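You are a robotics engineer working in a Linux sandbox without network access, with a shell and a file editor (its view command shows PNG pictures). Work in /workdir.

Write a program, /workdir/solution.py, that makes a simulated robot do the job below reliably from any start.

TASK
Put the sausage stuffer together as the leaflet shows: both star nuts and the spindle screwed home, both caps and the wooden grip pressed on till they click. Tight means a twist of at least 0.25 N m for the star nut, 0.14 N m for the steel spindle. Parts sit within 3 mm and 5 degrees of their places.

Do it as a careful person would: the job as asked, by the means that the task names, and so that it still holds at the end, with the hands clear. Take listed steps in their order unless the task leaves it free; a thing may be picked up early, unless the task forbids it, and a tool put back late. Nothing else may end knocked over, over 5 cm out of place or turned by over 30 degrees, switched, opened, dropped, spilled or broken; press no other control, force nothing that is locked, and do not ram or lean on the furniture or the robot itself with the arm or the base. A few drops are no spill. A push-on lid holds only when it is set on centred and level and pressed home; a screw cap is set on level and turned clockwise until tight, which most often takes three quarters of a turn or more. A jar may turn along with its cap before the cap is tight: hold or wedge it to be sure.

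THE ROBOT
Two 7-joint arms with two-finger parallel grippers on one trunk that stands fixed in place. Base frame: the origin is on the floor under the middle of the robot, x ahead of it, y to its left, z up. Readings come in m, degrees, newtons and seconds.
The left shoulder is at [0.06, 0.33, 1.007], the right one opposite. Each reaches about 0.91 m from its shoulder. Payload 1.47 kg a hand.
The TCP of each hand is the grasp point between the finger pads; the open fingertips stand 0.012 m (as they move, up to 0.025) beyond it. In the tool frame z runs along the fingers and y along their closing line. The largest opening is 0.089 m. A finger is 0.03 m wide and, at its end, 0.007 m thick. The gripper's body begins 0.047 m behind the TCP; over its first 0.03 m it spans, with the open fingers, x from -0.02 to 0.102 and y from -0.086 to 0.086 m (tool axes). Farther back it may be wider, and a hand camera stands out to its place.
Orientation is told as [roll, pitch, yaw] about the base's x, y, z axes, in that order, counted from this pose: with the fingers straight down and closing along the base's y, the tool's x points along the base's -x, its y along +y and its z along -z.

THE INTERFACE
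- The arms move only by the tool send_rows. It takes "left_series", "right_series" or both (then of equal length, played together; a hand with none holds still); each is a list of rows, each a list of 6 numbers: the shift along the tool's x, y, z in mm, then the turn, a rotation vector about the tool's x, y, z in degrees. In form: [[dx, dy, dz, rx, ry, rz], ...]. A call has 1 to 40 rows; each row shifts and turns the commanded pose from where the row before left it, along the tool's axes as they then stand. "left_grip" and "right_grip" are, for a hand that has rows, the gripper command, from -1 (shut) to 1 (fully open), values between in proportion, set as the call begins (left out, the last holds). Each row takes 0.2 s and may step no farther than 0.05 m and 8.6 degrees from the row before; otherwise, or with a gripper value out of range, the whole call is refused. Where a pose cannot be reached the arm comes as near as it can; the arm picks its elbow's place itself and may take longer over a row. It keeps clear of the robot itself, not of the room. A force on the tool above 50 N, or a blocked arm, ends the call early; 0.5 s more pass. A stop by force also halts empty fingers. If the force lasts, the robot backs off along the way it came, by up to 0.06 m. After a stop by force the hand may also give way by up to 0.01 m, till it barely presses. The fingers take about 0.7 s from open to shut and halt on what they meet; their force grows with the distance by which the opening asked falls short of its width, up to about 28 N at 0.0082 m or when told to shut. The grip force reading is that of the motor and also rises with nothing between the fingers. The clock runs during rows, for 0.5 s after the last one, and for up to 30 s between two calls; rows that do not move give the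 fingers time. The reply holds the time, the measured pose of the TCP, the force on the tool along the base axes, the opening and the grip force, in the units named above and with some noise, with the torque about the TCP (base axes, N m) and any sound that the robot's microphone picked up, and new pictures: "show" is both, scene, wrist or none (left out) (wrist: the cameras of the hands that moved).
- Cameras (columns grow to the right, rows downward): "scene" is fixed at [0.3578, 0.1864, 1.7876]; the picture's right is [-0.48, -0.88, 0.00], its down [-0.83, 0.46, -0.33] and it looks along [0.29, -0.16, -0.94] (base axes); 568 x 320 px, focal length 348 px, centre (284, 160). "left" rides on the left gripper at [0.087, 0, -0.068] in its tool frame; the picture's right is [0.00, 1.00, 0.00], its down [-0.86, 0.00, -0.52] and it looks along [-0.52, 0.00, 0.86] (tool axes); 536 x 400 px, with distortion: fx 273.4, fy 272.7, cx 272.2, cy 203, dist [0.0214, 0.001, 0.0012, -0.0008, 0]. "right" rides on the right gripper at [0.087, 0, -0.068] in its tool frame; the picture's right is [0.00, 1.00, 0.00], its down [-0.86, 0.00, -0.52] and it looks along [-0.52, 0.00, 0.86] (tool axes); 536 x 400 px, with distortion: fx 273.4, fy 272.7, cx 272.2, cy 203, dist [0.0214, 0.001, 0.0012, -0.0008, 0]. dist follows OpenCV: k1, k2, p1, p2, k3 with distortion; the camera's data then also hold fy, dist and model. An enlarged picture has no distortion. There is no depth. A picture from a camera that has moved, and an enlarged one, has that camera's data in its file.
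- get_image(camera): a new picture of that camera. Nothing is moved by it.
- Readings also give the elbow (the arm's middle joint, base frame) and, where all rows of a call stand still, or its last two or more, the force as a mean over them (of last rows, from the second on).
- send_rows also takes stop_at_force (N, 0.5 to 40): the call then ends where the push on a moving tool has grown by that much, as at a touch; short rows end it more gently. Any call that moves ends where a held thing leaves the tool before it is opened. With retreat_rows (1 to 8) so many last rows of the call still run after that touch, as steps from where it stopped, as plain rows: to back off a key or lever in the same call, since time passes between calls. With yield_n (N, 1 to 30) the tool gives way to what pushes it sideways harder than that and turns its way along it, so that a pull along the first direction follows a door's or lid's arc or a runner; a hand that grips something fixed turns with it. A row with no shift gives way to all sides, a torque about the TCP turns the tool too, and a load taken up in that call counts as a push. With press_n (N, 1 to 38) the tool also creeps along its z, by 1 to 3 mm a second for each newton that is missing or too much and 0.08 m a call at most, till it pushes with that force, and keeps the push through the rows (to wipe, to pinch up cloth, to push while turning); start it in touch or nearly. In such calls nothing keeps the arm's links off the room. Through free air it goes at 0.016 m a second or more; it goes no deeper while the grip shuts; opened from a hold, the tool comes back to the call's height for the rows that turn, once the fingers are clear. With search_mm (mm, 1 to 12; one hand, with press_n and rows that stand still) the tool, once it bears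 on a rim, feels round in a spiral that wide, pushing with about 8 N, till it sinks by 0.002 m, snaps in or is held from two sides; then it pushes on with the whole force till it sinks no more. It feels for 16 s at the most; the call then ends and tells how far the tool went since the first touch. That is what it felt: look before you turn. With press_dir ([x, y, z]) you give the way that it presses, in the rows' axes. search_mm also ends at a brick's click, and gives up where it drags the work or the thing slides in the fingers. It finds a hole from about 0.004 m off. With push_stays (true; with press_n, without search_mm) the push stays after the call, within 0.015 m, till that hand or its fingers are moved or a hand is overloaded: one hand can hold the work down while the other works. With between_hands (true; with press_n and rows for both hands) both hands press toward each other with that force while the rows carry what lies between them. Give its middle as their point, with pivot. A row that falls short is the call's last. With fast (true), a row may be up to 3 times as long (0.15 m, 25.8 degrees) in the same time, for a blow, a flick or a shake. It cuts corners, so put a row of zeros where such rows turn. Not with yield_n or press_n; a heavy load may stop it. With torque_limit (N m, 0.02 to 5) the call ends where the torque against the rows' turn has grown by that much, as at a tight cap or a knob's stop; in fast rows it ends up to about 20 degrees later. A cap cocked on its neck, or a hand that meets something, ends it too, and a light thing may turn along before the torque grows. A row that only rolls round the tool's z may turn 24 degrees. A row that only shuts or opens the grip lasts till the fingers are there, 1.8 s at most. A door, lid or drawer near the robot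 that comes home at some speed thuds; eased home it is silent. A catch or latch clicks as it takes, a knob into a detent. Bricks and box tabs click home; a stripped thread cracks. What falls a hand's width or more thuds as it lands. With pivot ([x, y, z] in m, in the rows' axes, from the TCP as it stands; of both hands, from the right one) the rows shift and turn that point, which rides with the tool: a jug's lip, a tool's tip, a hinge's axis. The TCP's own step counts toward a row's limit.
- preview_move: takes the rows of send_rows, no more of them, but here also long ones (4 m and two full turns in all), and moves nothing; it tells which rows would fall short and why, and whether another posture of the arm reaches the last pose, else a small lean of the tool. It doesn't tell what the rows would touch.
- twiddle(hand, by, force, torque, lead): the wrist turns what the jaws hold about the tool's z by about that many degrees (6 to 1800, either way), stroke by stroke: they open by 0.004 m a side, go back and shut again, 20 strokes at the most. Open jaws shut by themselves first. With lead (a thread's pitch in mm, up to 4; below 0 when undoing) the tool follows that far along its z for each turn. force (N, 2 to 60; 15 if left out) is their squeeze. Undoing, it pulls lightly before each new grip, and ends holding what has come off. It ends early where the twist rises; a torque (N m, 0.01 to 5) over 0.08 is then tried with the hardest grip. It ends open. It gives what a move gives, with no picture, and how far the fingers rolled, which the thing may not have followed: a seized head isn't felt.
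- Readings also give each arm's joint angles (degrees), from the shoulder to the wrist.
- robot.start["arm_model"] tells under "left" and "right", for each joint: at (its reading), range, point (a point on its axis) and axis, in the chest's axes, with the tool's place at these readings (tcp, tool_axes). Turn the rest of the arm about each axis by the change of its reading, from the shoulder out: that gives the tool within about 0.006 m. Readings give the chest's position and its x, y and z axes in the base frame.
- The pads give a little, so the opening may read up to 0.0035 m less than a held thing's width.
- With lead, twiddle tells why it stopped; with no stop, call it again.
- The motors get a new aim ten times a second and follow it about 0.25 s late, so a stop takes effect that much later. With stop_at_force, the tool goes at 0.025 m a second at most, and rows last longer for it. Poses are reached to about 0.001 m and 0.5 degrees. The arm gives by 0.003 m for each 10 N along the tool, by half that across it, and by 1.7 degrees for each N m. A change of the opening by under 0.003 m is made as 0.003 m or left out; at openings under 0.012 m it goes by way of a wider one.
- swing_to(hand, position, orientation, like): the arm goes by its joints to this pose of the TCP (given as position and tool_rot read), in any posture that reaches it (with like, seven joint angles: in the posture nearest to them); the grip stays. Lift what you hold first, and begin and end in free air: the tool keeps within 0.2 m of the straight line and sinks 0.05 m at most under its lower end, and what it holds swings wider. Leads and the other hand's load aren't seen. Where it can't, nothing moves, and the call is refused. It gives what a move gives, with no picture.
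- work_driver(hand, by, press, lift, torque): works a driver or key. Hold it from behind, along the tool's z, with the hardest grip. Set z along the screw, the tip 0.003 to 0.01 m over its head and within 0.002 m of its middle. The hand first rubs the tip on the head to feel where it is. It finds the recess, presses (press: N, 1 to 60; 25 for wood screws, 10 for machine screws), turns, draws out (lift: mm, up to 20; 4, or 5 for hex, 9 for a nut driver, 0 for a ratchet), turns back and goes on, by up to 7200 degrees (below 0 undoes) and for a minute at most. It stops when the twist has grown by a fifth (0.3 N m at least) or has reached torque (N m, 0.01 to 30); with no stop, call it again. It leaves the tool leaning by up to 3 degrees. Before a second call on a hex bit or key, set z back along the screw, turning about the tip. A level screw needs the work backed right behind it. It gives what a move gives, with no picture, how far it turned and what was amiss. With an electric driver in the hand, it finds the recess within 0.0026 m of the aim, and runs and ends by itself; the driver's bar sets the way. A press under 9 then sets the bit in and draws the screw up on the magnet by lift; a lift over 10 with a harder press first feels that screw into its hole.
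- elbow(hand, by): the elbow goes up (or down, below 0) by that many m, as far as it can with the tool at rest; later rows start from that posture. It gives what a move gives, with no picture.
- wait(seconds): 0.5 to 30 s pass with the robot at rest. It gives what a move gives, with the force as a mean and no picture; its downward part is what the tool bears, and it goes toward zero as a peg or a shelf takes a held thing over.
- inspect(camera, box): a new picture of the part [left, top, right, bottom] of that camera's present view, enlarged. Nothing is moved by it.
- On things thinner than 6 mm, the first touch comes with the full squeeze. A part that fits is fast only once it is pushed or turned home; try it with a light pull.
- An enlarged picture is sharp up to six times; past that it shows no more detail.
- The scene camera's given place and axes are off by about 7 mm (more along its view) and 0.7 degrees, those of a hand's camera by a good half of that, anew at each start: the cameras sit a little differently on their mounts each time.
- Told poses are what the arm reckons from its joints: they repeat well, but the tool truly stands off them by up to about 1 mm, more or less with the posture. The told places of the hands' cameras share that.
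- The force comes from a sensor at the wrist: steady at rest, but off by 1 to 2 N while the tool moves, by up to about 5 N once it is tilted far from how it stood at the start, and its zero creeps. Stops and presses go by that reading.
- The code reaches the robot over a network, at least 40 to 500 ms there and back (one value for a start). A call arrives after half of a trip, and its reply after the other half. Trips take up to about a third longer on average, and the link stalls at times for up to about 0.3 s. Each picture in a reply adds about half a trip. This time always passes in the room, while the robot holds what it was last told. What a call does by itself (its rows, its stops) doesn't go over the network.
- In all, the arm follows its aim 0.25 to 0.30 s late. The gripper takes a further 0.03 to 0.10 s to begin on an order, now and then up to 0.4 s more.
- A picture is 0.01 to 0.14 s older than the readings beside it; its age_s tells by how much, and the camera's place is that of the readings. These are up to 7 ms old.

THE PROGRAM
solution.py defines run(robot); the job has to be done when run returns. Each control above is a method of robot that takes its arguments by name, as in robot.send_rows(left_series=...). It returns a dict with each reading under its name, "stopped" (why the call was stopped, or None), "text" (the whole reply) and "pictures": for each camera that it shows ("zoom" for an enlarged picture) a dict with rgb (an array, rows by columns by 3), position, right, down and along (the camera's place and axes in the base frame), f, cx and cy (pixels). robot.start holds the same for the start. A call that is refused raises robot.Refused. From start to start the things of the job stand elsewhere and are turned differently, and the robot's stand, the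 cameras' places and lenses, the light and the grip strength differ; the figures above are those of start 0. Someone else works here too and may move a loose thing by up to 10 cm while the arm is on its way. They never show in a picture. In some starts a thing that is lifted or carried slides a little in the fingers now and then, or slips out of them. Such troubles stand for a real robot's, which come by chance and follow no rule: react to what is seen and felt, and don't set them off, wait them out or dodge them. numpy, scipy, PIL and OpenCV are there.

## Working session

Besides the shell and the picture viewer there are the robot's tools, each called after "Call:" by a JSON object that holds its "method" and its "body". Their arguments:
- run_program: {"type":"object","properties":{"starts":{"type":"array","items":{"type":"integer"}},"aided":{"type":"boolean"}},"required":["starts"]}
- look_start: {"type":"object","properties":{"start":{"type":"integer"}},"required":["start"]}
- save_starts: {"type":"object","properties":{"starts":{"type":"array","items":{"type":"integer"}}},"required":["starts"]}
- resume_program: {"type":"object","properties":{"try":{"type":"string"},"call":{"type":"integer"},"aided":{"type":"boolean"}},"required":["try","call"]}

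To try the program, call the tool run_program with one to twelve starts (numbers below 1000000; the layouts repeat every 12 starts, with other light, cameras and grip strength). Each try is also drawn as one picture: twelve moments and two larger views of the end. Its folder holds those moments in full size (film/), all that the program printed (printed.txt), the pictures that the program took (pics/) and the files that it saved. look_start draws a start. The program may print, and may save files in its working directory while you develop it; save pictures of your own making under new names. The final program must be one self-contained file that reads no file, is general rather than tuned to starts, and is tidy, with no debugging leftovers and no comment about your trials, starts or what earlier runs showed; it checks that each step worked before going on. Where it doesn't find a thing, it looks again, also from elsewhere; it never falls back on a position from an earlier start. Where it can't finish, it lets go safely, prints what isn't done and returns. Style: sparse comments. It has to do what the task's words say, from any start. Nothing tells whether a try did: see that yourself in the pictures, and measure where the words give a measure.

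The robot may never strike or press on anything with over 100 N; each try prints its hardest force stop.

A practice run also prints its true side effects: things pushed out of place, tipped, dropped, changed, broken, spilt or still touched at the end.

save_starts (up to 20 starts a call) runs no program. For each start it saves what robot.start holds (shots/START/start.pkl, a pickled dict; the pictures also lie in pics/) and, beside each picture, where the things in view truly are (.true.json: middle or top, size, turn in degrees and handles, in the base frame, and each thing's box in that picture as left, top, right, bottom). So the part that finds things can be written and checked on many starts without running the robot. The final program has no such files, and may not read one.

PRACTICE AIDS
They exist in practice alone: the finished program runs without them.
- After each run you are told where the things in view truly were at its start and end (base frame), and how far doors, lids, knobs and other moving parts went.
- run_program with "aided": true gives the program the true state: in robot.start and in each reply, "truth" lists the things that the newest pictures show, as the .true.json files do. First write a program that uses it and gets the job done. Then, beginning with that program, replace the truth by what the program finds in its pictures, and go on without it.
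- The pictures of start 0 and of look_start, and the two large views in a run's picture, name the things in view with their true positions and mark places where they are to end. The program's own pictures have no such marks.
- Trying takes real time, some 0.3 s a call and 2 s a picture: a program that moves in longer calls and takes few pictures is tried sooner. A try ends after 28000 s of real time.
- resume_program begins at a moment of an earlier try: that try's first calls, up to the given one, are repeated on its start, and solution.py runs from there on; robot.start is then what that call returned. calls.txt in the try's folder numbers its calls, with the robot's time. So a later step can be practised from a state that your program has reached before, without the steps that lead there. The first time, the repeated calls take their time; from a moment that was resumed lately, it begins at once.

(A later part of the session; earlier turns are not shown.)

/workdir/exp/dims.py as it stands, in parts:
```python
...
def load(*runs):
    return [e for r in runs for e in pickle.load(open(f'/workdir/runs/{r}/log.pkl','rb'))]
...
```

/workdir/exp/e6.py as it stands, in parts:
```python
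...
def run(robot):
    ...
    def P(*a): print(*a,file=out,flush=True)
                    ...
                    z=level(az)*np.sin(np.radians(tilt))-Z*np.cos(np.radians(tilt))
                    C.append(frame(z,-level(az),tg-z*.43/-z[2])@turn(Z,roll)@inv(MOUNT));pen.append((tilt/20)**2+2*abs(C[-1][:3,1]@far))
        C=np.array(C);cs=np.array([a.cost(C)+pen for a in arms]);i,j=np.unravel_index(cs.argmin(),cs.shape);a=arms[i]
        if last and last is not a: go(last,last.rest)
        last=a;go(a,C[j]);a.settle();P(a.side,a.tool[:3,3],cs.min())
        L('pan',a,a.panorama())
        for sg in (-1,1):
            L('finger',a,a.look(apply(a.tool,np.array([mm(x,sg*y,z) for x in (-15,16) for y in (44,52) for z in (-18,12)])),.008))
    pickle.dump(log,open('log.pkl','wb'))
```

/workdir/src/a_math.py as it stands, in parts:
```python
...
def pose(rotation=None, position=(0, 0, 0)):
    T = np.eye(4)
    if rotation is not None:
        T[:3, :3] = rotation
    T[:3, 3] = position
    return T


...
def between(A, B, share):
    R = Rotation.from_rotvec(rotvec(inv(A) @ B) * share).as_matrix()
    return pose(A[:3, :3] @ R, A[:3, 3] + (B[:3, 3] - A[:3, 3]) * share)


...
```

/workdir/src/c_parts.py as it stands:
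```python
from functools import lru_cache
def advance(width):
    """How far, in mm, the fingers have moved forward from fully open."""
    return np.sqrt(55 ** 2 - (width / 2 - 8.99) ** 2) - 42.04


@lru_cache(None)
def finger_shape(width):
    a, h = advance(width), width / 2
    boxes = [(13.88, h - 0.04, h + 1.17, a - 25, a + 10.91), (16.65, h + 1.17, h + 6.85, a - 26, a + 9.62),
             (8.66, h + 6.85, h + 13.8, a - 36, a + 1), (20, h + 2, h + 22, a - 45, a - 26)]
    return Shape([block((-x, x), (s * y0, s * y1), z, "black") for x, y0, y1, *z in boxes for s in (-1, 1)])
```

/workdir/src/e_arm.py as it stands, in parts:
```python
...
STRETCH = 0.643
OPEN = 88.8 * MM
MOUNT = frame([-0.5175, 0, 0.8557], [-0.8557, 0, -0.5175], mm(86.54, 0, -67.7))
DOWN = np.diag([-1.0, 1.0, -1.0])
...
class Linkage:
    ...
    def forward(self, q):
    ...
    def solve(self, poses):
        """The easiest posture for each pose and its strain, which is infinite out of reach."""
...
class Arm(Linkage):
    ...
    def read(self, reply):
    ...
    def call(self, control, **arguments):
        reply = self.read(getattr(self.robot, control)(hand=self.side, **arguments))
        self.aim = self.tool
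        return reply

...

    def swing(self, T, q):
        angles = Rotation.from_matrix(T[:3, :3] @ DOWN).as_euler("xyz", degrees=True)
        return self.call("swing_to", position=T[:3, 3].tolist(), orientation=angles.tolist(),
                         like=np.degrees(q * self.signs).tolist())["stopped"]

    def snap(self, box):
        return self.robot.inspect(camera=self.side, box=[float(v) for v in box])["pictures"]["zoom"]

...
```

Call:
{"method": "run_program", "body": {"starts": [0,1,2,3,4,5,6,7,8,9,10,11], "aided": true}}

```text
start 0: the program crashed; ended at 16 s after 7 calls; force stops 0; side effects: none; picture: runs/010_start0/film.png
truly, at the start (base frame, m): stuffer base middle [0.759, 0.051, 0.805], turned -94.0 degrees; filled canister middle [0.697, 0.355, 0.778], turned -90.0 degrees; white nozzle middle [0.721, 0.452, 0.74], turned -51.0 degrees; white piston middle [0.56, 0.186, 0.744], turned -179.0 degrees; green crossbar middle [0.655, -0.195, 0.744], turned -90.0 degrees; spacer tube middle [0.73, -0.155, 0.793], turned -90.0 degrees; spacer tube middle [0.73, -0.225, 0.793], turned -90.0 degrees; black handwheel middle [0.6, 0.455, 0.741], turned -90.0 degrees; star nut middle [0.58, -0.111, 0.738], turned -90.0 degrees; star nut middle [0.58, -0.183, 0.738], turned -90.0 degrees; yellow vent cap middle [0.809, -0.315, 0.733], turned 130.0 degrees; steel spindle middle [0.659, -0.355, 0.741], turned -27.0 degrees; red wheel cap middle [0.529, -0.25, 0.731], turned 92.0 degrees; wooden grip middle [0.616, -0.309, 0.748], turned 1.0 degrees; press parts board middle [0.66, -0.235, 0.739], turned -90.0 degrees; canister board middle [0.66, 0.355, 0.728], turned -90.0 degrees
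truly, at the end (base frame, m): stuffer base middle [0.759, 0.051, 0.805], turned -94.0 degrees; filled canister middle [0.697, 0.355, 0.778], turned -90.0 degrees; white nozzle middle [0.721, 0.452, 0.74], turned -51.0 degrees; white piston middle [0.56, 0.186, 0.744], turned -179.0 degrees; green crossbar middle [0.655, -0.195, 0.744], turned -90.0 degrees; spacer tube middle [0.73, -0.155, 0.793], turned -90.0 degrees; spacer tube middle [0.73, -0.225, 0.793], turned -90.0 degrees; black handwheel middle [0.6, 0.455, 0.741], turned -90.0 degrees; star nut middle [0.58, -0.111, 0.738], turned -90.0 degrees; star nut middle [0.58, -0.183, 0.738], turned -90.0 degrees; yellow vent cap middle [0.809, -0.315, 0.733], turned 130.0 degrees; steel spindle middle [0.659, -0.355, 0.741], turned -27.0 degrees; red wheel cap middle [0.529, -0.25, 0.731], turned 92.0 degrees; wooden grip middle [0.616, -0.309, 0.748], turned 1.0 degrees; canister board middle [0.66, 0.355, 0.728], turned -90.0 degrees
Traceback (most recent call last):
  File "solution.py", line 653, in run
    L('pan',a,a.panorama())
              ~~~~~~~~~~^^
  File "solution.py", line 604, in panorama
    size = 2 * PICTURE - 40
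               ^^^^^^^
NameError: name 'PICTURE' is not defined

start 1: the program crashed; ended at 20 s after 7 calls; force stops 0; side effects: none; picture: runs/010_start1/film.png
truly, at the start (base frame, m): stuffer base middle [0.727, 0.121, 0.805], turned -91.0 degrees; filled canister middle [0.697, 0.405, 0.778], turned -90.0 degrees; white nozzle middle [0.772, 0.49, 0.738], turned -105.0 degrees; white piston middle [0.557, 0.302, 0.746], turned -2.0 degrees; green crossbar middle [0.655, -0.145, 0.744], turned -90.0 degrees; spacer tube middle [0.73, -0.105, 0.793], turned -90.0 degrees; spacer tube middle [0.73, -0.175, 0.793], turned -90.0 degrees; black handwheel middle [0.6, 0.505, 0.741], turned -90.0 degrees; star nut middle [0.599, -0.02, 0.73], turned 175.0 degrees; star nut middle [0.567, -0.121, 0.738], turned -102.0 degrees; yellow vent cap middle [0.698, -0.201, 0.741], turned -104.0 degrees; steel spindle middle [0.705, -0.26, 0.741], turned 147.0 degrees; red wheel cap middle [0.58, -0.198, 0.737], turned -90.0 degrees; wooden grip middle [0.55, -0.264, 0.748], turned -117.0 degrees; press parts board middle [0.66, -0.185, 0.739], turned -90.0 degrees
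truly, at the end (base frame, m): stuffer base middle [0.727, 0.121, 0.805], turned -91.0 degrees; filled canister middle [0.697, 0.405, 0.778], turned -90.0 degrees; white nozzle middle [0.772, 0.49, 0.738], turned -105.0 degrees; white piston middle [0.557, 0.302, 0.746], turned -2.0 degrees; green crossbar middle [0.655, -0.145, 0.744], turned -90.0 degrees; spacer tube middle [0.73, -0.105, 0.793], turned -90.0 degrees; spacer tube middle [0.73, -0.175, 0.793], turned -90.0 degrees; black handwheel middle [0.6, 0.505, 0.741], turned -90.0 degrees; star nut middle [0.599, -0.02, 0.73], turned 175.0 degrees; star nut middle [0.567, -0.121, 0.738], turned -102.0 degrees; yellow vent cap middle [0.698, -0.201, 0.741], turned -104.0 degrees; steel spindle middle [0.705, -0.26, 0.741], turned 147.0 degrees; red wheel cap middle [0.58, -0.198, 0.737], turned -90.0 degrees; wooden grip middle [0.55, -0.264, 0.748], turned -117.0 degrees; press parts board middle [0.66, -0.185, 0.739], turned -90.0 degrees; leaflet middle [0.957, -0.004, 0.853], turned -82.0 degrees
Traceback (most recent call last):
  File "solution.py", line 653, in run
    L('pan',a,a.panorama())
              ~~~~~~~~~~^^
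  File "solution.py", line 604, in panorama
    size = 2 * PICTURE - 40
               ^^^^^^^
NameError: name 'PICTURE' is not defined

start 2: the program crashed; ended at 16 s after 7 calls; force stops 0; side effects: none; picture: runs/010_start2/film.png
truly, at the start (base frame, m): stuffer base middle [0.781, 0.125, 0.805], turned -91.0 degrees; filled canister middle [0.695, 0.412, 0.778], turned -90.0 degrees; white nozzle middle [0.73, 0.517, 0.74], turned -128.0 degrees; white piston middle [0.55, 0.246, 0.744], turned 84.0 degrees; green crossbar middle [0.658, -0.142, 0.744], turned -89.0 degrees; spacer tube middle [0.733, -0.102, 0.793], turned -89.0 degrees; spacer tube middle [0.734, -0.172, 0.793], turned -89.0 degrees; black handwheel middle [0.598, 0.512, 0.741], turned -90.0 degrees; star nut middle [0.558, -0.03, 0.738], turned -69.0 degrees; star nut middle [0.583, -0.131, 0.738], turned -89.0 degrees; yellow vent cap middle [0.647, -0.288, 0.741], turned -84.0 degrees; steel spindle middle [0.765, -0.297, 0.741], turned 5.0 degrees; red wheel cap middle [0.615, -0.197, 0.737], turned 116.0 degrees; wooden grip middle [0.572, -0.227, 0.748], turned -3.0 degrees; press parts board middle [0.664, -0.182, 0.739], turned -89.0 degrees; canister board middle [0.658, 0.412, 0.728], turned -90.0 degrees
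truly, at the end (base frame, m): stuffer base middle [0.781, 0.125, 0.805], turned -91.0 degrees; filled canister middle [0.695, 0.412, 0.778], turned -90.0 degrees; white nozzle middle [0.73, 0.517, 0.74], turned -128.0 degrees; white piston middle [0.55, 0.246, 0.744], turned 84.0 degrees; green crossbar middle [0.658, -0.142, 0.744], turned -89.0 degrees; spacer tube middle [0.733, -0.102, 0.793], turned -89.0 degrees; spacer tube middle [0.734, -0.172, 0.793], turned -89.0 degrees; black handwheel middle [0.598, 0.512, 0.741], turned -90.0 degrees; star nut middle [0.558, -0.03, 0.738], turned -69.0 degrees; star nut middle [0.583, -0.131, 0.738], turned -89.0 degrees; yellow vent cap middle [0.647, -0.288, 0.741], turned -84.0 degrees; steel spindle middle [0.765, -0.297, 0.741], turned 5.0 degrees; red wheel cap middle [0.615, -0.197, 0.737], turned 116.0 degrees; wooden grip middle [0.572, -0.227, 0.748], turned -3.0 degrees; canister board middle [0.658, 0.412, 0.728], turned -90.0 degrees
Traceback (most recent call last):
  File "solution.py", line 653, in run
    L('pan',a,a.panorama())
              ~~~~~~~~~~^^
  File "solution.py", line 604, in panorama
    size = 2 * PICTURE - 40
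               ^^^^^^^
NameError: name 'PICTURE' is not defined

start 3: the program crashed; ended at 15 s after 7 calls; force stops 0; side effects: none; picture: runs/010_start3/film.png
truly, at the start (base frame, m): stuffer base middle [0.504, 0.512, 0.805], turned 59.0 degrees; filled canister middle [0.277, 0.708, 0.778], turned -45.0 degrees; white nozzle middle [0.22, 0.799, 0.745], turned -45.0 degrees; white piston middle [0.344, 0.599, 0.746], turned -63.0 degrees; green crossbar middle [0.636, 0.29, 0.744], turned -45.0 degrees; spacer tube middle [0.661, 0.371, 0.793], turned -45.0 degrees; spacer tube middle [0.711, 0.322, 0.793], turned -45.0 degrees; black handwheel middle [0.138, 0.711, 0.741], turned -45.0 degrees; star nut middle [0.688, 0.474, 0.73], turned 53.0 degrees; star nut middle [0.552, 0.29, 0.738], turned -105.0 degrees; yellow vent cap middle [0.82, 0.329, 0.733], turned 43.0 degrees; steel spindle middle [0.785, 0.219, 0.783], turned -45.0 degrees; red wheel cap middle [0.597, 0.146, 0.731], turned 127.0 degrees; wooden grip middle [0.684, 0.114, 0.748], turned -1.0 degrees; press parts board middle [0.668, 0.265, 0.739], turned -45.0 degrees; canister board middle [0.251, 0.682, 0.728], turned -45.0 degrees
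truly, at the end (base frame, m): stuffer base middle [0.504, 0.512, 0.805], turned 59.0 degrees; filled canister middle [0.277, 0.708, 0.778], turned -45.0 degrees; white nozzle middle [0.22, 0.799, 0.745], turned -45.0 degrees; white piston middle [0.344, 0.599, 0.746], turned -63.0 degrees; green crossbar middle [0.636, 0.29, 0.744], turned -45.0 degrees; spacer tube middle [0.661, 0.371, 0.793], turned -45.0 degrees; spacer tube middle [0.711, 0.322, 0.793], turned -45.0 degrees; black handwheel middle [0.138, 0.711, 0.741], turned -45.0 degrees; star nut middle [0.688, 0.474, 0.73], turned 53.0 degrees; star nut middle [0.552, 0.29, 0.738], turned -105.0 degrees; yellow vent cap middle [0.82, 0.329, 0.733], turned 43.0 degrees; steel spindle middle [0.785, 0.219, 0.783], turned -45.0 degrees; red wheel cap middle [0.597, 0.146, 0.731], turned 127.0 degrees; wooden grip middle [0.684, 0.114, 0.748], turned -1.0 degrees; canister board middle [0.251, 0.682, 0.728], turned -45.0 degrees
Traceback (most recent call last):
  File "solution.py", line 653, in run
    L('pan',a,a.panorama())
              ~~~~~~~~~~^^
  File "solution.py", line 604, in panorama
    size = 2 * PICTURE - 40
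               ^^^^^^^
NameError: name 'PICTURE' is not defined

start 4: the program crashed; ended at 16 s after 7 calls; force stops 0; side effects: none; picture: runs/010_start4/film.png
truly, at the start (base frame, m): stuffer base middle [0.659, 0.084, 0.805], turned 164.0 degrees; filled canister middle [0.697, 0.405, 0.778], turned -90.0 degrees; white nozzle middle [0.72, 0.51, 0.745], turned -90.0 degrees; white piston middle [0.555, 0.307, 0.746], turned 51.0 degrees; green crossbar middle [0.655, -0.145, 0.744], turned -90.0 degrees; spacer tube middle [0.73, -0.105, 0.793], turned -90.0 degrees; spacer tube middle [0.73, -0.175, 0.793], turned -90.0 degrees; black handwheel middle [0.565, 0.498, 0.741], turned 92.0 degrees; star nut middle [0.553, -0.069, 0.738], turned 55.0 degrees; star nut middle [0.58, -0.133, 0.738], turned -90.0 degrees; yellow vent cap middle [0.655, -0.28, 0.741], turned 102.0 degrees; steel spindle middle [0.555, -0.32, 0.738], turned 67.0 degrees; red wheel cap middle [0.58, -0.198, 0.737], turned -90.0 degrees; wooden grip middle [0.552, -0.242, 0.748], turned -39.0 degrees; press parts board middle [0.66, -0.185, 0.739], turned -90.0 degrees; canister board middle [0.66, 0.405, 0.728], turned -90.0 degrees
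truly, at the end (base frame, m): stuffer base middle [0.659, 0.084, 0.805], turned 164.0 degrees; filled canister middle [0.697, 0.405, 0.778], turned -90.0 degrees; white nozzle middle [0.72, 0.51, 0.745], turned -90.0 degrees; white piston middle [0.555, 0.307, 0.746], turned 51.0 degrees; green crossbar middle [0.655, -0.145, 0.744], turned -90.0 degrees; spacer tube middle [0.73, -0.105, 0.793], turned -90.0 degrees; spacer tube middle [0.73, -0.175, 0.793], turned -90.0 degrees; black handwheel middle [0.565, 0.498, 0.741], turned 92.0 degrees; star nut middle [0.553, -0.069, 0.738], turned 55.0 degrees; star nut middle [0.58, -0.133, 0.738], turned -90.0 degrees; yellow vent cap middle [0.655, -0.28, 0.741], turned 102.0 degrees; steel spindle middle [0.555, -0.32, 0.738], turned 67.0 degrees; red wheel cap middle [0.58, -0.198, 0.737], turned -90.0 degrees; wooden grip middle [0.552, -0.242, 0.748], turned -39.0 degrees; canister board middle [0.66, 0.405, 0.728], turned -90.0 degrees
Traceback (most recent call last):
  File "solution.py", line 653, in run
    L('pan',a,a.panorama())
              ~~~~~~~~~~^^
  File "solution.py", line 604, in panorama
    size = 2 * PICTURE - 40
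               ^^^^^^^
NameError: name 'PICTURE' is not defined

start 5: the program crashed; ended at 19 s after 7 calls; force stops 0; side effects: none; picture: runs/010_start5/film.png
truly, at the start (base frame, m): stuffer base middle [0.611, -0.394, 0.805], turned -27.0 degrees; filled canister middle [0.815, -0.171, 0.778], turned -135.0 degrees; white nozzle middle [0.903, -0.12, 0.742], turned 67.0 degrees; white piston middle [0.629, -0.172, 0.746], turned -36.0 degrees; green crossbar middle [0.396, -0.53, 0.744], turned -135.0 degrees; spacer tube middle [0.478, -0.555, 0.793], turned -135.0 degrees; spacer tube middle [0.428, -0.604, 0.793], turned -135.0 degrees; black handwheel middle [0.817, -0.031, 0.741], turned -135.0 degrees; star nut middle [0.398, -0.409, 0.738], turned -110.0 degrees; star nut middle [0.312, -0.444, 0.73], turned 170.0 degrees; yellow vent cap middle [0.304, -0.627, 0.741], turned -127.0 degrees; steel spindle middle [0.304, -0.533, 0.741], turned 144.0 degrees; red wheel cap middle [0.487, -0.498, 0.737], turned 67.0 degrees; wooden grip middle [0.237, -0.549, 0.748], turned 0.0 degrees; press parts board middle [0.371, -0.562, 0.739], turned -135.0 degrees; canister board middle [0.788, -0.145, 0.728], turned -135.0 degrees
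truly, at the end (base frame, m): stuffer base middle [0.611, -0.394, 0.805], turned -27.0 degrees; filled canister middle [0.815, -0.171, 0.778], turned -135.0 degrees; white nozzle middle [0.903, -0.12, 0.742], turned 67.0 degrees; white piston middle [0.629, -0.172, 0.746], turned -36.0 degrees; green crossbar middle [0.396, -0.53, 0.744], turned -135.0 degrees; spacer tube middle [0.478, -0.555, 0.793], turned -135.0 degrees; spacer tube middle [0.428, -0.604, 0.793], turned -135.0 degrees; black handwheel middle [0.817, -0.031, 0.741], turned -135.0 degrees; star nut middle [0.398, -0.409, 0.738], turned -110.0 degrees; star nut middle [0.312, -0.444, 0.73], turned 170.0 degrees; yellow vent cap middle [0.304, -0.627, 0.741], turned -127.0 degrees; steel spindle middle [0.304, -0.533, 0.741], turned 144.0 degrees; red wheel cap middle [0.487, -0.498, 0.737], turned 67.0 degrees; wooden grip middle [0.237, -0.549, 0.748], turned 0.0 degrees; canister board middle [0.788, -0.145, 0.728], turned -135.0 degrees; press parts board middle [0.371, -0.562, 0.739], turned -135.0 degrees
Traceback (most recent call last):
  File "solution.py", line 653, in run
    L('pan',a,a.panorama())
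              ~~~~~~~~~~^^
  File "solution.py", line 604, in panorama
    size = 2 * PICTURE - 40
               ^^^^^^^
NameError: name 'PICTURE' is not defined

start 6: the program crashed; ended at 19 s after 7 calls; force stops 0; side effects: none; picture: runs/010_start6/film.png
truly, at the start (base frame, m): stuffer base middle [0.659, 0.096, 0.805], turned 9.0 degrees; filled canister middle [0.682, 0.399, 0.778], turned -88.0 degrees; white nozzle middle [0.713, 0.511, 0.74], turned 138.0 degrees; white piston middle [0.553, 0.277, 0.746], turned 71.0 degrees; green crossbar middle [0.655, -0.145, 0.744], turned -90.0 degrees; spacer tube middle [0.73, -0.105, 0.793], turned -90.0 degrees; spacer tube middle [0.73, -0.175, 0.793], turned -90.0 degrees; black handwheel middle [0.582, 0.496, 0.741], turned -88.0 degrees; star nut middle [0.828, -0.058, 0.73], turned 142.0 degrees; star nut middle [0.535, -0.128, 0.73], turned -151.0 degrees; yellow vent cap middle [0.804, -0.31, 0.733], turned -88.0 degrees; steel spindle middle [0.551, -0.307, 0.738], turned 135.0 degrees; red wheel cap middle [0.695, -0.158, 0.737], turned 97.0 degrees; wooden grip middle [0.754, -0.251, 0.748], turned 103.0 degrees; press parts board middle [0.66, -0.185, 0.739], turned -90.0 degrees
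truly, at the end (base frame, m): stuffer base middle [0.659, 0.096, 0.805], turned 9.0 degrees; filled canister middle [0.682, 0.399, 0.778], turned -88.0 degrees; white nozzle middle [0.713, 0.511, 0.74], turned 138.0 degrees; white piston middle [0.553, 0.277, 0.746], turned 71.0 degrees; green crossbar middle [0.655, -0.145, 0.744], turned -90.0 degrees; spacer tube middle [0.73, -0.105, 0.793], turned -90.0 degrees; spacer tube middle [0.73, -0.175, 0.793], turned -90.0 degrees; black handwheel middle [0.582, 0.496, 0.741], turned -88.0 degrees; star nut middle [0.828, -0.058, 0.73], turned 142.0 degrees; star nut middle [0.535, -0.128, 0.73], turned -151.0 degrees; yellow vent cap middle [0.804, -0.31, 0.733], turned -88.0 degrees; steel spindle middle [0.551, -0.307, 0.738], turned 135.0 degrees; red wheel cap middle [0.695, -0.158, 0.737], turned 97.0 degrees; wooden grip middle [0.754, -0.251, 0.748], turned 103.0 degrees; press parts board middle [0.66, -0.185, 0.739], turned -90.0 degrees
Traceback (most recent call last):
  File "solution.py", line 653, in run
    L('pan',a,a.panorama())
              ~~~~~~~~~~^^
  File "solution.py", line 604, in panorama
    size = 2 * PICTURE - 40
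               ^^^^^^^
NameError: name 'PICTURE' is not defined

start 7: the program crashed; ended at 19 s after 7 calls; force stops 0; side effects: none; picture: runs/010_start7/film.png
truly, at the start (base frame, m): stuffer base middle [0.738, 0.11, 0.805], turned -105.0 degrees; filled canister middle [0.692, 0.411, 0.778], turned -88.0 degrees; white nozzle middle [0.766, 0.508, 0.738], turned 68.0 degrees; white piston middle [0.563, 0.294, 0.746], turned -167.0 degrees; green crossbar middle [0.652, -0.132, 0.744], turned 86.0 degrees; spacer tube middle [0.73, -0.105, 0.793], turned -90.0 degrees; spacer tube middle [0.73, -0.175, 0.793], turned -90.0 degrees; black handwheel middle [0.592, 0.509, 0.741], turned -88.0 degrees; star nut middle [0.729, -0.051, 0.738], turned 84.0 degrees; star nut middle [0.546, -0.102, 0.738], turned -55.0 degrees; yellow vent cap middle [0.693, -0.262, 0.741], turned -19.0 degrees; steel spindle middle [0.632, -0.293, 0.741], turned -94.0 degrees; red wheel cap middle [0.527, -0.042, 0.731], turned -89.0 degrees; wooden grip middle [0.561, -0.29, 0.748], turned -106.0 degrees; press parts board middle [0.66, -0.185, 0.739], turned -90.0 degrees; canister board middle [0.655, 0.41, 0.728], turned -88.0 degrees
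truly, at the end (base frame, m): stuffer base middle [0.738, 0.11, 0.805], turned -105.0 degrees; filled canister middle [0.692, 0.411, 0.778], turned -88.0 degrees; white nozzle middle [0.766, 0.508, 0.738], turned 68.0 degrees; white piston middle [0.563, 0.294, 0.746], turned -167.0 degrees; green crossbar middle [0.652, -0.132, 0.744], turned 86.0 degrees; spacer tube middle [0.73, -0.105, 0.793], turned -90.0 degrees; spacer tube middle [0.73, -0.175, 0.793], turned -90.0 degrees; black handwheel middle [0.592, 0.509, 0.741], turned -88.0 degrees; star nut middle [0.729, -0.051, 0.738], turned 84.0 degrees; star nut middle [0.546, -0.102, 0.738], turned -55.0 degrees; yellow vent cap middle [0.693, -0.262, 0.741], turned -19.0 degrees; steel spindle middle [0.632, -0.293, 0.741], turned -94.0 degrees; red wheel cap middle [0.527, -0.042, 0.731], turned -89.0 degrees; wooden grip middle [0.561, -0.29, 0.748], turned -106.0 degrees; canister board middle [0.655, 0.41, 0.728], turned -88.0 degrees
Traceback (most recent call last):
  File "solution.py", line 653, in run
    L('pan',a,a.panorama())
              ~~~~~~~~~~^^
  File "solution.py", line 604, in panorama
    size = 2 * PICTURE - 40
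               ^^^^^^^
NameError: name 'PICTURE' is not defined

start 8: the program crashed; ended at 15 s after 7 calls; force stops 0; side effects: none; picture: runs/010_start8/film.png
truly, at the start (base frame, m): stuffer base middle [0.688, 0.111, 0.805], turned -90.0 degrees; filled canister middle [0.697, 0.405, 0.778], turned -90.0 degrees; white nozzle middle [0.8, 0.451, 0.733], turned -173.0 degrees; white piston middle [0.553, 0.37, 0.746], turned 164.0 degrees; green crossbar middle [0.655, -0.145, 0.744], turned -90.0 degrees; spacer tube middle [0.73, -0.105, 0.793], turned -90.0 degrees; spacer tube middle [0.73, -0.175, 0.793], turned -90.0 degrees; black handwheel middle [0.6, 0.505, 0.741], turned -90.0 degrees; star nut middle [0.532, -0.074, 0.73], turned -72.0 degrees; star nut middle [0.591, -0.186, 0.738], turned -146.0 degrees; yellow vent cap middle [0.738, -0.299, 0.741], turned 66.0 degrees; steel spindle middle [0.664, -0.298, 0.741], turned 48.0 degrees; red wheel cap middle [0.548, -0.242, 0.737], turned 10.0 degrees; wooden grip middle [0.808, -0.238, 0.74], turned -10.0 degrees; canister board middle [0.66, 0.405, 0.728], turned -90.0 degrees; press parts board middle [0.66, -0.185, 0.739], turned -90.0 degrees
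truly, at the end (base frame, m): stuffer base middle [0.688, 0.111, 0.805], turned -90.0 degrees; filled canister middle [0.697, 0.405, 0.778], turned -90.0 degrees; white nozzle middle [0.8, 0.451, 0.733], turned -173.0 degrees; white piston middle [0.553, 0.37, 0.746], turned 164.0 degrees; green crossbar middle [0.655, -0.145, 0.744], turned -90.0 degrees; spacer tube middle [0.73, -0.105, 0.793], turned -90.0 degrees; spacer tube middle [0.73, -0.175, 0.793], turned -90.0 degrees; black handwheel middle [0.6, 0.505, 0.741], turned -90.0 degrees; star nut middle [0.532, -0.074, 0.73], turned -72.0 degrees; star nut middle [0.591, -0.186, 0.738], turned -146.0 degrees; steel spindle middle [0.664, -0.298, 0.741], turned 48.0 degrees; red wheel cap middle [0.548, -0.242, 0.737], turned 10.0 degrees; wooden grip middle [0.808, -0.238, 0.74], turned -10.0 degrees; canister board middle [0.66, 0.405, 0.728], turned -90.0 degrees
Traceback (most recent call last):
  File "solution.py", line 653, in run
    L('pan',a,a.panorama())
              ~~~~~~~~~~^^
  File "solution.py", line 604, in panorama
    size = 2 * PICTURE - 40
               ^^^^^^^
NameError: name 'PICTURE' is not defined

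start 9: the program crashed; ended at 3 s after 3 calls; force stops 0; side effects: none; picture: runs/010_start9/film.png
truly, at the start (base frame, m): stuffer base middle [0.715, 0.11, 0.805], turned -90.0 degrees; filled canister middle [0.696, 0.408, 0.778], turned -88.0 degrees; white nozzle middle [0.715, 0.514, 0.745], turned -88.0 degrees; white piston middle [0.571, 0.259, 0.746], turned 68.0 degrees; green crossbar middle [0.817, -0.018, 0.736], turned -88.0 degrees; spacer tube middle [0.731, -0.107, 0.793], turned -89.0 degrees; spacer tube middle [0.732, -0.177, 0.793], turned -89.0 degrees; black handwheel middle [0.595, 0.505, 0.741], turned -88.0 degrees; star nut middle [0.553, -0.025, 0.73], turned 67.0 degrees; star nut middle [0.563, -0.124, 0.738], turned 5.0 degrees; yellow vent cap middle [0.631, -0.3, 0.741], turned -61.0 degrees; steel spindle middle [0.717, -0.253, 0.741], turned 120.0 degrees; red wheel cap middle [0.671, -0.147, 0.737], turned 81.0 degrees; wooden grip middle [0.815, -0.308, 0.74], turned -3.0 degrees; press parts board middle [0.662, -0.188, 0.739], turned -89.0 degrees
truly, at the end (base frame, m): stuffer base middle [0.715, 0.11, 0.805], turned -90.0 degrees; filled canister middle [0.696, 0.408, 0.778], turned -88.0 degrees; white nozzle middle [0.715, 0.514, 0.745], turned -88.0 degrees; white piston middle [0.571, 0.259, 0.746], turned 68.0 degrees; green crossbar middle [0.817, -0.018, 0.736], turned -88.0 degrees; spacer tube middle [0.731, -0.107, 0.793], turned -89.0 degrees; spacer tube middle [0.732, -0.177, 0.793], turned -89.0 degrees; black handwheel middle [0.595, 0.505, 0.741], turned -88.0 degrees; star nut middle [0.553, -0.025, 0.73], turned 67.0 degrees; star nut middle [0.563, -0.124, 0.738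], turned 5.0 degrees; yellow vent cap middle [0.631, -0.3, 0.741], turned -61.0 degrees; steel spindle middle [0.717, -0.253, 0.741], turned 120.0 degrees; red wheel cap middle [0.671, -0.147, 0.737], turned 81.0 degrees; wooden grip middle [0.815, -0.308, 0.74], turned -3.0 degrees; press parts board middle [0.662, -0.188, 0.739], turned -89.0 degrees
Traceback (most recent call last):
  File "solution.py", line 638, in run
    for a in sorted(arms,key=lambda a:-a.tool[1,3]*a.shoulder[1]): go(a,a.rest)
                                                                   ~~^^^^^^^^^^
  File "solution.py", line 635, in go
    a.swing(T,q[0]);P('swing',np.degrees(q[0]).round(),np.degrees(a.q).round())
    ~~~~~~~^^^^^^^^
  File "solution.py", line 575, in swing
    return self.call("swing_to", position=T[:3, 3].tolist(), orientation=angles.tolist(),
           ~~~~~~~~~^^^^^^^^^^^^^^^^^^^^^^^^^^^^^^^^^^^^^^^^^^^^^^^^^^^^^^^^^^^^^^^^^^^^^
  File "solution.py", line 537, in call
    reply = self.read(getattr(self.robot, control)(hand=self.side, **arguments))
                      ~~~~~~~~~~~~~~~~~~~~~~~~~~~~^^^^^^^^^^^^^^^^^^^^^^^^^^^^^
Refused: it found no way there; nothing moved

start 10: the program crashed; ended at 20 s after 7 calls; force stops 0; side effects: none; picture: runs/010_start10/film.png
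truly, at the start (base frame, m): stuffer base middle [0.687, 0.103, 0.805], turned -88.0 degrees; filled canister middle [0.687, 0.402, 0.778], turned -91.0 degrees; white nozzle middle [0.713, 0.506, 0.745], turned -91.0 degrees; white piston middle [0.617, 0.282, 0.746], turned 159.0 degrees; green crossbar middle [0.655, -0.145, 0.744], turned -90.0 degrees; spacer tube middle [0.73, -0.105, 0.793], turned -90.0 degrees; spacer tube middle [0.73, -0.175, 0.793], turned -90.0 degrees; black handwheel middle [0.593, 0.504, 0.741], turned -91.0 degrees; star nut middle [0.585, -0.12, 0.738], turned 168.0 degrees; star nut middle [0.709, -0.048, 0.738], turned -176.0 degrees; yellow vent cap middle [0.692, -0.242, 0.741], turned 149.0 degrees; steel spindle middle [0.555, -0.294, 0.738], turned 117.0 degrees; red wheel cap middle [0.547, -0.049, 0.737], turned -32.0 degrees; wooden grip middle [0.761, -0.26, 0.748], turned 133.0 degrees; press parts board middle [0.66, -0.185, 0.739], turned -90.0 degrees
truly, at the end (base frame, m): stuffer base middle [0.687, 0.103, 0.805], turned -88.0 degrees; filled canister middle [0.687, 0.402, 0.778], turned -91.0 degrees; white nozzle middle [0.713, 0.506, 0.745], turned -91.0 degrees; white piston middle [0.617, 0.282, 0.746], turned 159.0 degrees; green crossbar middle [0.655, -0.145, 0.744], turned -90.0 degrees; spacer tube middle [0.73, -0.105, 0.793], turned -90.0 degrees; spacer tube middle [0.73, -0.175, 0.793], turned -90.0 degrees; black handwheel middle [0.593, 0.504, 0.741], turned -91.0 degrees; star nut middle [0.585, -0.12, 0.738], turned 168.0 degrees; star nut middle [0.709, -0.048, 0.738], turned -176.0 degrees; yellow vent cap middle [0.692, -0.242, 0.741], turned 149.0 degrees; steel spindle middle [0.555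, -0.294, 0.738], turned 117.0 degrees; red wheel cap middle [0.547, -0.049, 0.737], turned -32.0 degrees; wooden grip middle [0.761, -0.26, 0.748], turned 133.0 degrees; press parts board middle [0.66, -0.185, 0.739], turned -90.0 degrees
Traceback (most recent call last):
  File "solution.py", line 653, in run
    L('pan',a,a.panorama())
              ~~~~~~~~~~^^
  File "solution.py", line 604, in panorama
    size = 2 * PICTURE - 40
               ^^^^^^^
NameError: name 'PICTURE' is not defined

start 11: the program crashed; ended at 17 s after 7 calls; force stops 0; side effects: none; picture: runs/010_start11/film.png
truly, at the start (base frame, m): stuffer base middle [0.476, 0.501, 0.805], turned 62.0 degrees; filled canister middle [0.277, 0.708, 0.778], turned -45.0 degrees; white nozzle middle [0.216, 0.811, 0.74], turned -158.0 degrees; white piston middle [0.273, 0.544, 0.746], turned 88.0 degrees; green crossbar middle [0.658, 0.297, 0.744], turned 133.0 degrees; spacer tube middle [0.661, 0.371, 0.793], turned -45.0 degrees; spacer tube middle [0.711, 0.322, 0.793], turned -45.0 degrees; black handwheel middle [0.151, 0.641, 0.741], turned 63.0 degrees; star nut middle [0.692, 0.468, 0.73], turned 106.0 degrees; star nut middle [0.547, 0.232, 0.738], turned 148.0 degrees; yellow vent cap middle [0.645, 0.14, 0.741], turned 42.0 degrees; steel spindle middle [0.748, 0.173, 0.741], turned 16.0 degrees; red wheel cap middle [0.605, 0.252, 0.737], turned 126.0 degrees; wooden grip middle [0.665, 0.174, 0.748], turned -43.0 degrees; canister board middle [0.251, 0.682, 0.728], turned -45.0 degrees; press parts board middle [0.668, 0.265, 0.739], turned -45.0 degrees
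truly, at the end (base frame, m): stuffer base middle [0.476, 0.501, 0.805], turned 62.0 degrees; filled canister middle [0.277, 0.708, 0.778], turned -45.0 degrees; white nozzle middle [0.216, 0.811, 0.74], turned -158.0 degrees; white piston middle [0.273, 0.544, 0.746], turned 88.0 degrees; green crossbar middle [0.658, 0.297, 0.744], turned 133.0 degrees; spacer tube middle [0.661, 0.371, 0.793], turned -45.0 degrees; spacer tube middle [0.711, 0.322, 0.793], turned -45.0 degrees; black handwheel middle [0.151, 0.641, 0.741], turned 63.0 degrees; star nut middle [0.692, 0.468, 0.73], turned 106.0 degrees; star nut middle [0.547, 0.232, 0.738], turned 148.0 degrees; yellow vent cap middle [0.645, 0.14, 0.741], turned 42.0 degrees; steel spindle middle [0.748, 0.173, 0.741], turned 16.0 degrees; red wheel cap middle [0.605, 0.252, 0.737], turned 126.0 degrees; wooden grip middle [0.665, 0.174, 0.748], turned -43.0 degrees; canister board middle [0.251, 0.682, 0.728], turned -45.0 degrees
Traceback (most recent call last):
  File "solution.py", line 653, in run
    L('pan',a,a.panorama())
              ~~~~~~~~~~^^
  File "solution.py", line 604, in panorama
    size = 2 * PICTURE - 40
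               ^^^^^^^
NameError: name 'PICTURE' is not defined
```

```bash
cd /workdir && sed -i 's/^OPEN = 88.8 \* MM/OPEN = 88.8 * MM\nPICTURE = np.array([536, 400])/' src/e_arm.py && python3 -c "import pyflakes" ; cat > check.py <<'EOF'
import symtable,builtins,sys,ast,re
src=open(sys.argv[1] if len(sys.argv)>1 else 'solution.py').read();t=symtable.symtable(src,'s','exec')
top={s.get_name() for s in t.get_symbols() if s.is_assigned() or s.is_imported()}
def walk(b):
    for s in b.get_symbols():
        if s.is_global() and s.get_name() not in top and not hasattr(builtins,s.get_name()): print('UNDEFINED',s.get_name(),'in',b.get_name())
    for c in b.get_children(): walk(c)
walk(t)
tree=ast.parse(src);stored={n.attr for n in ast.walk(tree) if isinstance(n,ast.Attribute) and isinstance(n.ctx,ast.Store)}|{n.name for n in ast.walk(tree) if isinstance(n,ast.FunctionDef)}|{n.id for n in ast.walk(tree) if isinstance(n,ast.Name) and isinstance(n.ctx,ast.Store)}
for n in ast.walk(tree):
    if isinstance(n,ast.Attribute) and isinstance(n.value,ast.Name) and n.value.id in('self','arm','part','bench','view') and n.attr not in stored: print('NO ATTR',n.value.id,n.attr,n.lineno)
if len(sys.argv)>2:
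    for n in top|{n.name for n in ast.walk(tree) if isinstance(n,ast.FunctionDef)}:
        if len(re.findall(r'\b'+n+r'\b',src))<2: print('unused',n)
print(len(src.splitlines()),'lines')
EOF
for s in 0 1 2 3 4 5 6 7 8 9 10 11; do echo $s; grep -v '^ik' runs/010_start$s/out.txt | cut -c1-130 | head -2; done; grep -h '^ik' runs/010_start9/out.txt; python3 -c "
import pickle
d=pickle.load(open('/workdir/shots/9/start.pkl','rb'));print(d['left_joint angles'],d['right_joint angles'])"
```

```text
0
swing [-20. -26.  -0. 119.   0.  87.   0.] [-20. -26.  -0. 119.  -0.  87.   0.]
1 [ 20. -26.  -0. 119.  -0.  87.   0.] [ 13. -26.   5. 119.   2.  87.  -2.] [ 13. -26.   5. 119.   2.  87.  -2.] (np.float64(0.000
1
1 [ 20. -26.  -0. 119.  -0.  87.   0.] [  7. -27.  10. 119.   4.  87.  -4.] [  8. -27.   9. 119.   4.  87.  -4.] (np.float64(0.000
swing [-20. -26.  -0. 119.   0.  87.   0.] [-20. -26.  -0. 119.   0.  87.   0.]
2
swing [-20. -26.  -0. 119.   0.  87.   0.] [-19. -26.  -0. 119.  -0.  87.  -0.]
1 [ 20. -26.  -0. 119.  -0.  87.   0.] [ 10. -26.   7. 119.   3.  87.  -3.] [ 11. -26.   7. 119.   3.  87.  -3.] (np.float64(0.000
3
0 [ 20. -26.  -0. 119.  -0.  87.   0.] [ 28. -26.  -6. 119.  -3.  87.   3.] [ 28. -26.  -6. 119.  -2.  87.   3.] (np.float64(0.000
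swing [-20. -26.  -0. 119.   0.  87.   0.] [-19. -26.  -1. 119.  -0.  87.  -0.]
4
swing [-20. -26.  -0. 119.   0.  87.   0.] [-20. -26.  -0. 119.   0.  87.  -0.]
1 [ 20. -26.  -0. 119.  -0.  87.   0.] [ 10. -26.   7. 119.   3.  87.  -3.] [ 11. -26.   7. 119.   3.  88.  -3.] (np.float64(0.000
5
swing [-20. -26.  -0. 119.   0.  87.   0.] [-20. -26.  -0. 119.   0.  87.  -0.]
1 [ 20. -26.  -0. 119.  -0.  87.   0.] [ -3. -28.  17. 119.   8.  88.  -8.] [ -2. -28.  16. 119.   7.  88.  -8.] (np.float64(0.000
6
swing [-20. -26.  -0. 119.   0.  87.   0.] [-20. -26.   0. 119.  -0.  87.  -0.]
1 [ 20. -26.  -0. 119.  -0.  87.   0.] [  7. -27.   9. 119.   4.  87.  -4.] [  8. -26.   9. 119.   4.  87.  -4.] (np.float64(9.309
7
1 [ 20. -26.  -0. 119.  -0.  87.   0.] [-23. -32.  31. 118.  16.  90. -17.] [-22. -32.  30. 119.  16.  90. -17.] (np.float64(0.000
swing [-20. -26.  -0. 119.   0.  87.   0.] [-19. -26.  -1. 119.  -0.  87.  -0.]
8
1 [ 20. -26.  -0. 119.  -0.  87.   0.] [-16. -30.  26. 119.  12.  89. -13.] [-15. -30.  25. 119.  12.  89. -13.] (np.float64(0.000
swing [-20. -26.  -0. 119.   0.  87.   0.] [-20. -26.  -0. 119.   0.  87.  -0.]
9
10
swing [-20. -26.  -0. 119.   0.  87.   0.] [-20. -26.  -0. 119.   0.  87.   0.]
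1 [ 20. -26.  -0. 119.  -0.  87.   0.] [ 13. -26.   6. 119.   2.  87.  -3.] [ 12. -26.   6. 119.   3.  87.  -3.] (np.float64(0.000
11
0 [ 20. -26.  -0. 119.  -0.  87.   0.] [ 38. -27. -13. 119.  -6.  88.   6.] [ 38. -27. -13. 119.  -6.  88.   6.] (np.float64(0.000
swing [-20. -26.  -0. 119.   0.  87.   0.] [-19. -26.  -1. 119.  -0.  87.  -0.]
ik (np.float64(7.704781995543156e-13), np.float64(1.1857633618997068e-10))
[38.4, -19.4, -15.2, 121.3, -5.1, 77.6, -154.8] [-60.8, 31.7, 89.7, 110.2, -33.3, 72.9, -140.0]Traceback (most recent call last):
  File "<string>", line 1, in <module>
    import pyflakes
ModuleNotFoundError: No module named 'pyflakes'
```

```bash
cd /workdir && python3 - <<'EOF'
p='/workdir/src/e_arm.py';s=open(p).read()
i=s.index("    def swing");j=s.index("    def snap")
s=s[:i]+'''    def swing(self, T):
        """Goes by the joints into the easiest posture for a pose high in free air, in stages if need be."""
        goal = self.solve(T)[1][0]
        for count in (1, 2, 4):
            first, start = self.q, self.aim
            try:
                for share in (np.arange(count) + 1) / count:
                    q = first + (goal - first) * share
                    stage = pose(self.forward(q)[0][:3, :3], between(start, T, share)[:3, 3])
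                    angles = Rotation.from_matrix(stage[:3, :3] @ DOWN).as_euler("xyz", degrees=True)
                    if self.call("swing_to", position=stage[:3, 3].tolist(), orientation=angles.tolist(),
                                 like=np.degrees(q * self.signs).tolist())["stopped"]:
                        return False
                return True
            except self.robot.Refused:
                continue
        return False

'''+s[j:]
open(p,'w').write(s)
p='/workdir/exp/e6.py';s=open(p).read()
s=s.replace("a.swing(T,q[0]);P('swing',","P('swing',a.swing(T),")
s=s.replace("    pickle.dump(log,","    log.append(dict(tag='truth',truth=robot.get_image(camera=a.side)['truth']))\n    pickle.dump(log,")
open(p,'w').write(s)
EOF
cat src/a_math.py src/b_solids.py src/c_parts.py src/d_vision.py src/e_arm.py exp/e6.py > solution.py; python3 check.py
```

```text
671 lines
```

Call:
{"method": "run_program", "body": {"starts": [9], "aided": true}}

```text
start 9: the program ran to its end; ended at 36 s after 48 calls; force stops 0; side effects: none; picture: runs/011_start9/film.png
truly, at the start (base frame, m): stuffer base middle [0.715, 0.11, 0.805], turned -90.0 degrees; filled canister middle [0.696, 0.408, 0.778], turned -88.0 degrees; white nozzle middle [0.715, 0.514, 0.745], turned -88.0 degrees; white piston middle [0.571, 0.259, 0.746], turned 68.0 degrees; green crossbar middle [0.817, -0.018, 0.736], turned -88.0 degrees; spacer tube middle [0.731, -0.107, 0.793], turned -89.0 degrees; spacer tube middle [0.732, -0.177, 0.793], turned -89.0 degrees; black handwheel middle [0.595, 0.505, 0.741], turned -88.0 degrees; star nut middle [0.553, -0.025, 0.73], turned 67.0 degrees; star nut middle [0.563, -0.124, 0.738], turned 5.0 degrees; yellow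 vent cap middle [0.631, -0.3, 0.741], turned -61.0 degrees; steel spindle middle [0.717, -0.253, 0.741], turned 120.0 degrees; red wheel cap middle [0.671, -0.147, 0.737], turned 81.0 degrees; wooden grip middle [0.815, -0.308, 0.74], turned -3.0 degrees; press parts board middle [0.662, -0.188, 0.739], turned -89.0 degrees
truly, at the end (base frame, m): stuffer base middle [0.715, 0.11, 0.805], turned -90.0 degrees; filled canister middle [0.696, 0.408, 0.778], turned -88.0 degrees; white nozzle middle [0.715, 0.514, 0.745], turned -88.0 degrees; white piston middle [0.571, 0.259, 0.746], turned 68.0 degrees; green crossbar middle [0.817, -0.018, 0.736], turned -88.0 degrees; spacer tube middle [0.731, -0.107, 0.793], turned -89.0 degrees; spacer tube middle [0.732, -0.177, 0.793], turned -89.0 degrees; black handwheel middle [0.595, 0.505, 0.741], turned -88.0 degrees; star nut middle [0.553, -0.025, 0.73], turned 67.0 degrees; star nut middle [0.563, -0.124, 0.738], turned 5.0 degrees; yellow vent cap middle [0.631, -0.3, 0.741], turned -61.0 degrees; steel spindle middle [0.717, -0.253, 0.741], turned 120.0 degrees; red wheel cap middle [0.671, -0.147, 0.737], turned 81.0 degrees; wooden grip middle [0.815, -0.308, 0.74], turned -3.0 degrees; press parts board middle [0.662, -0.188, 0.739], turned -89.0 degrees
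```

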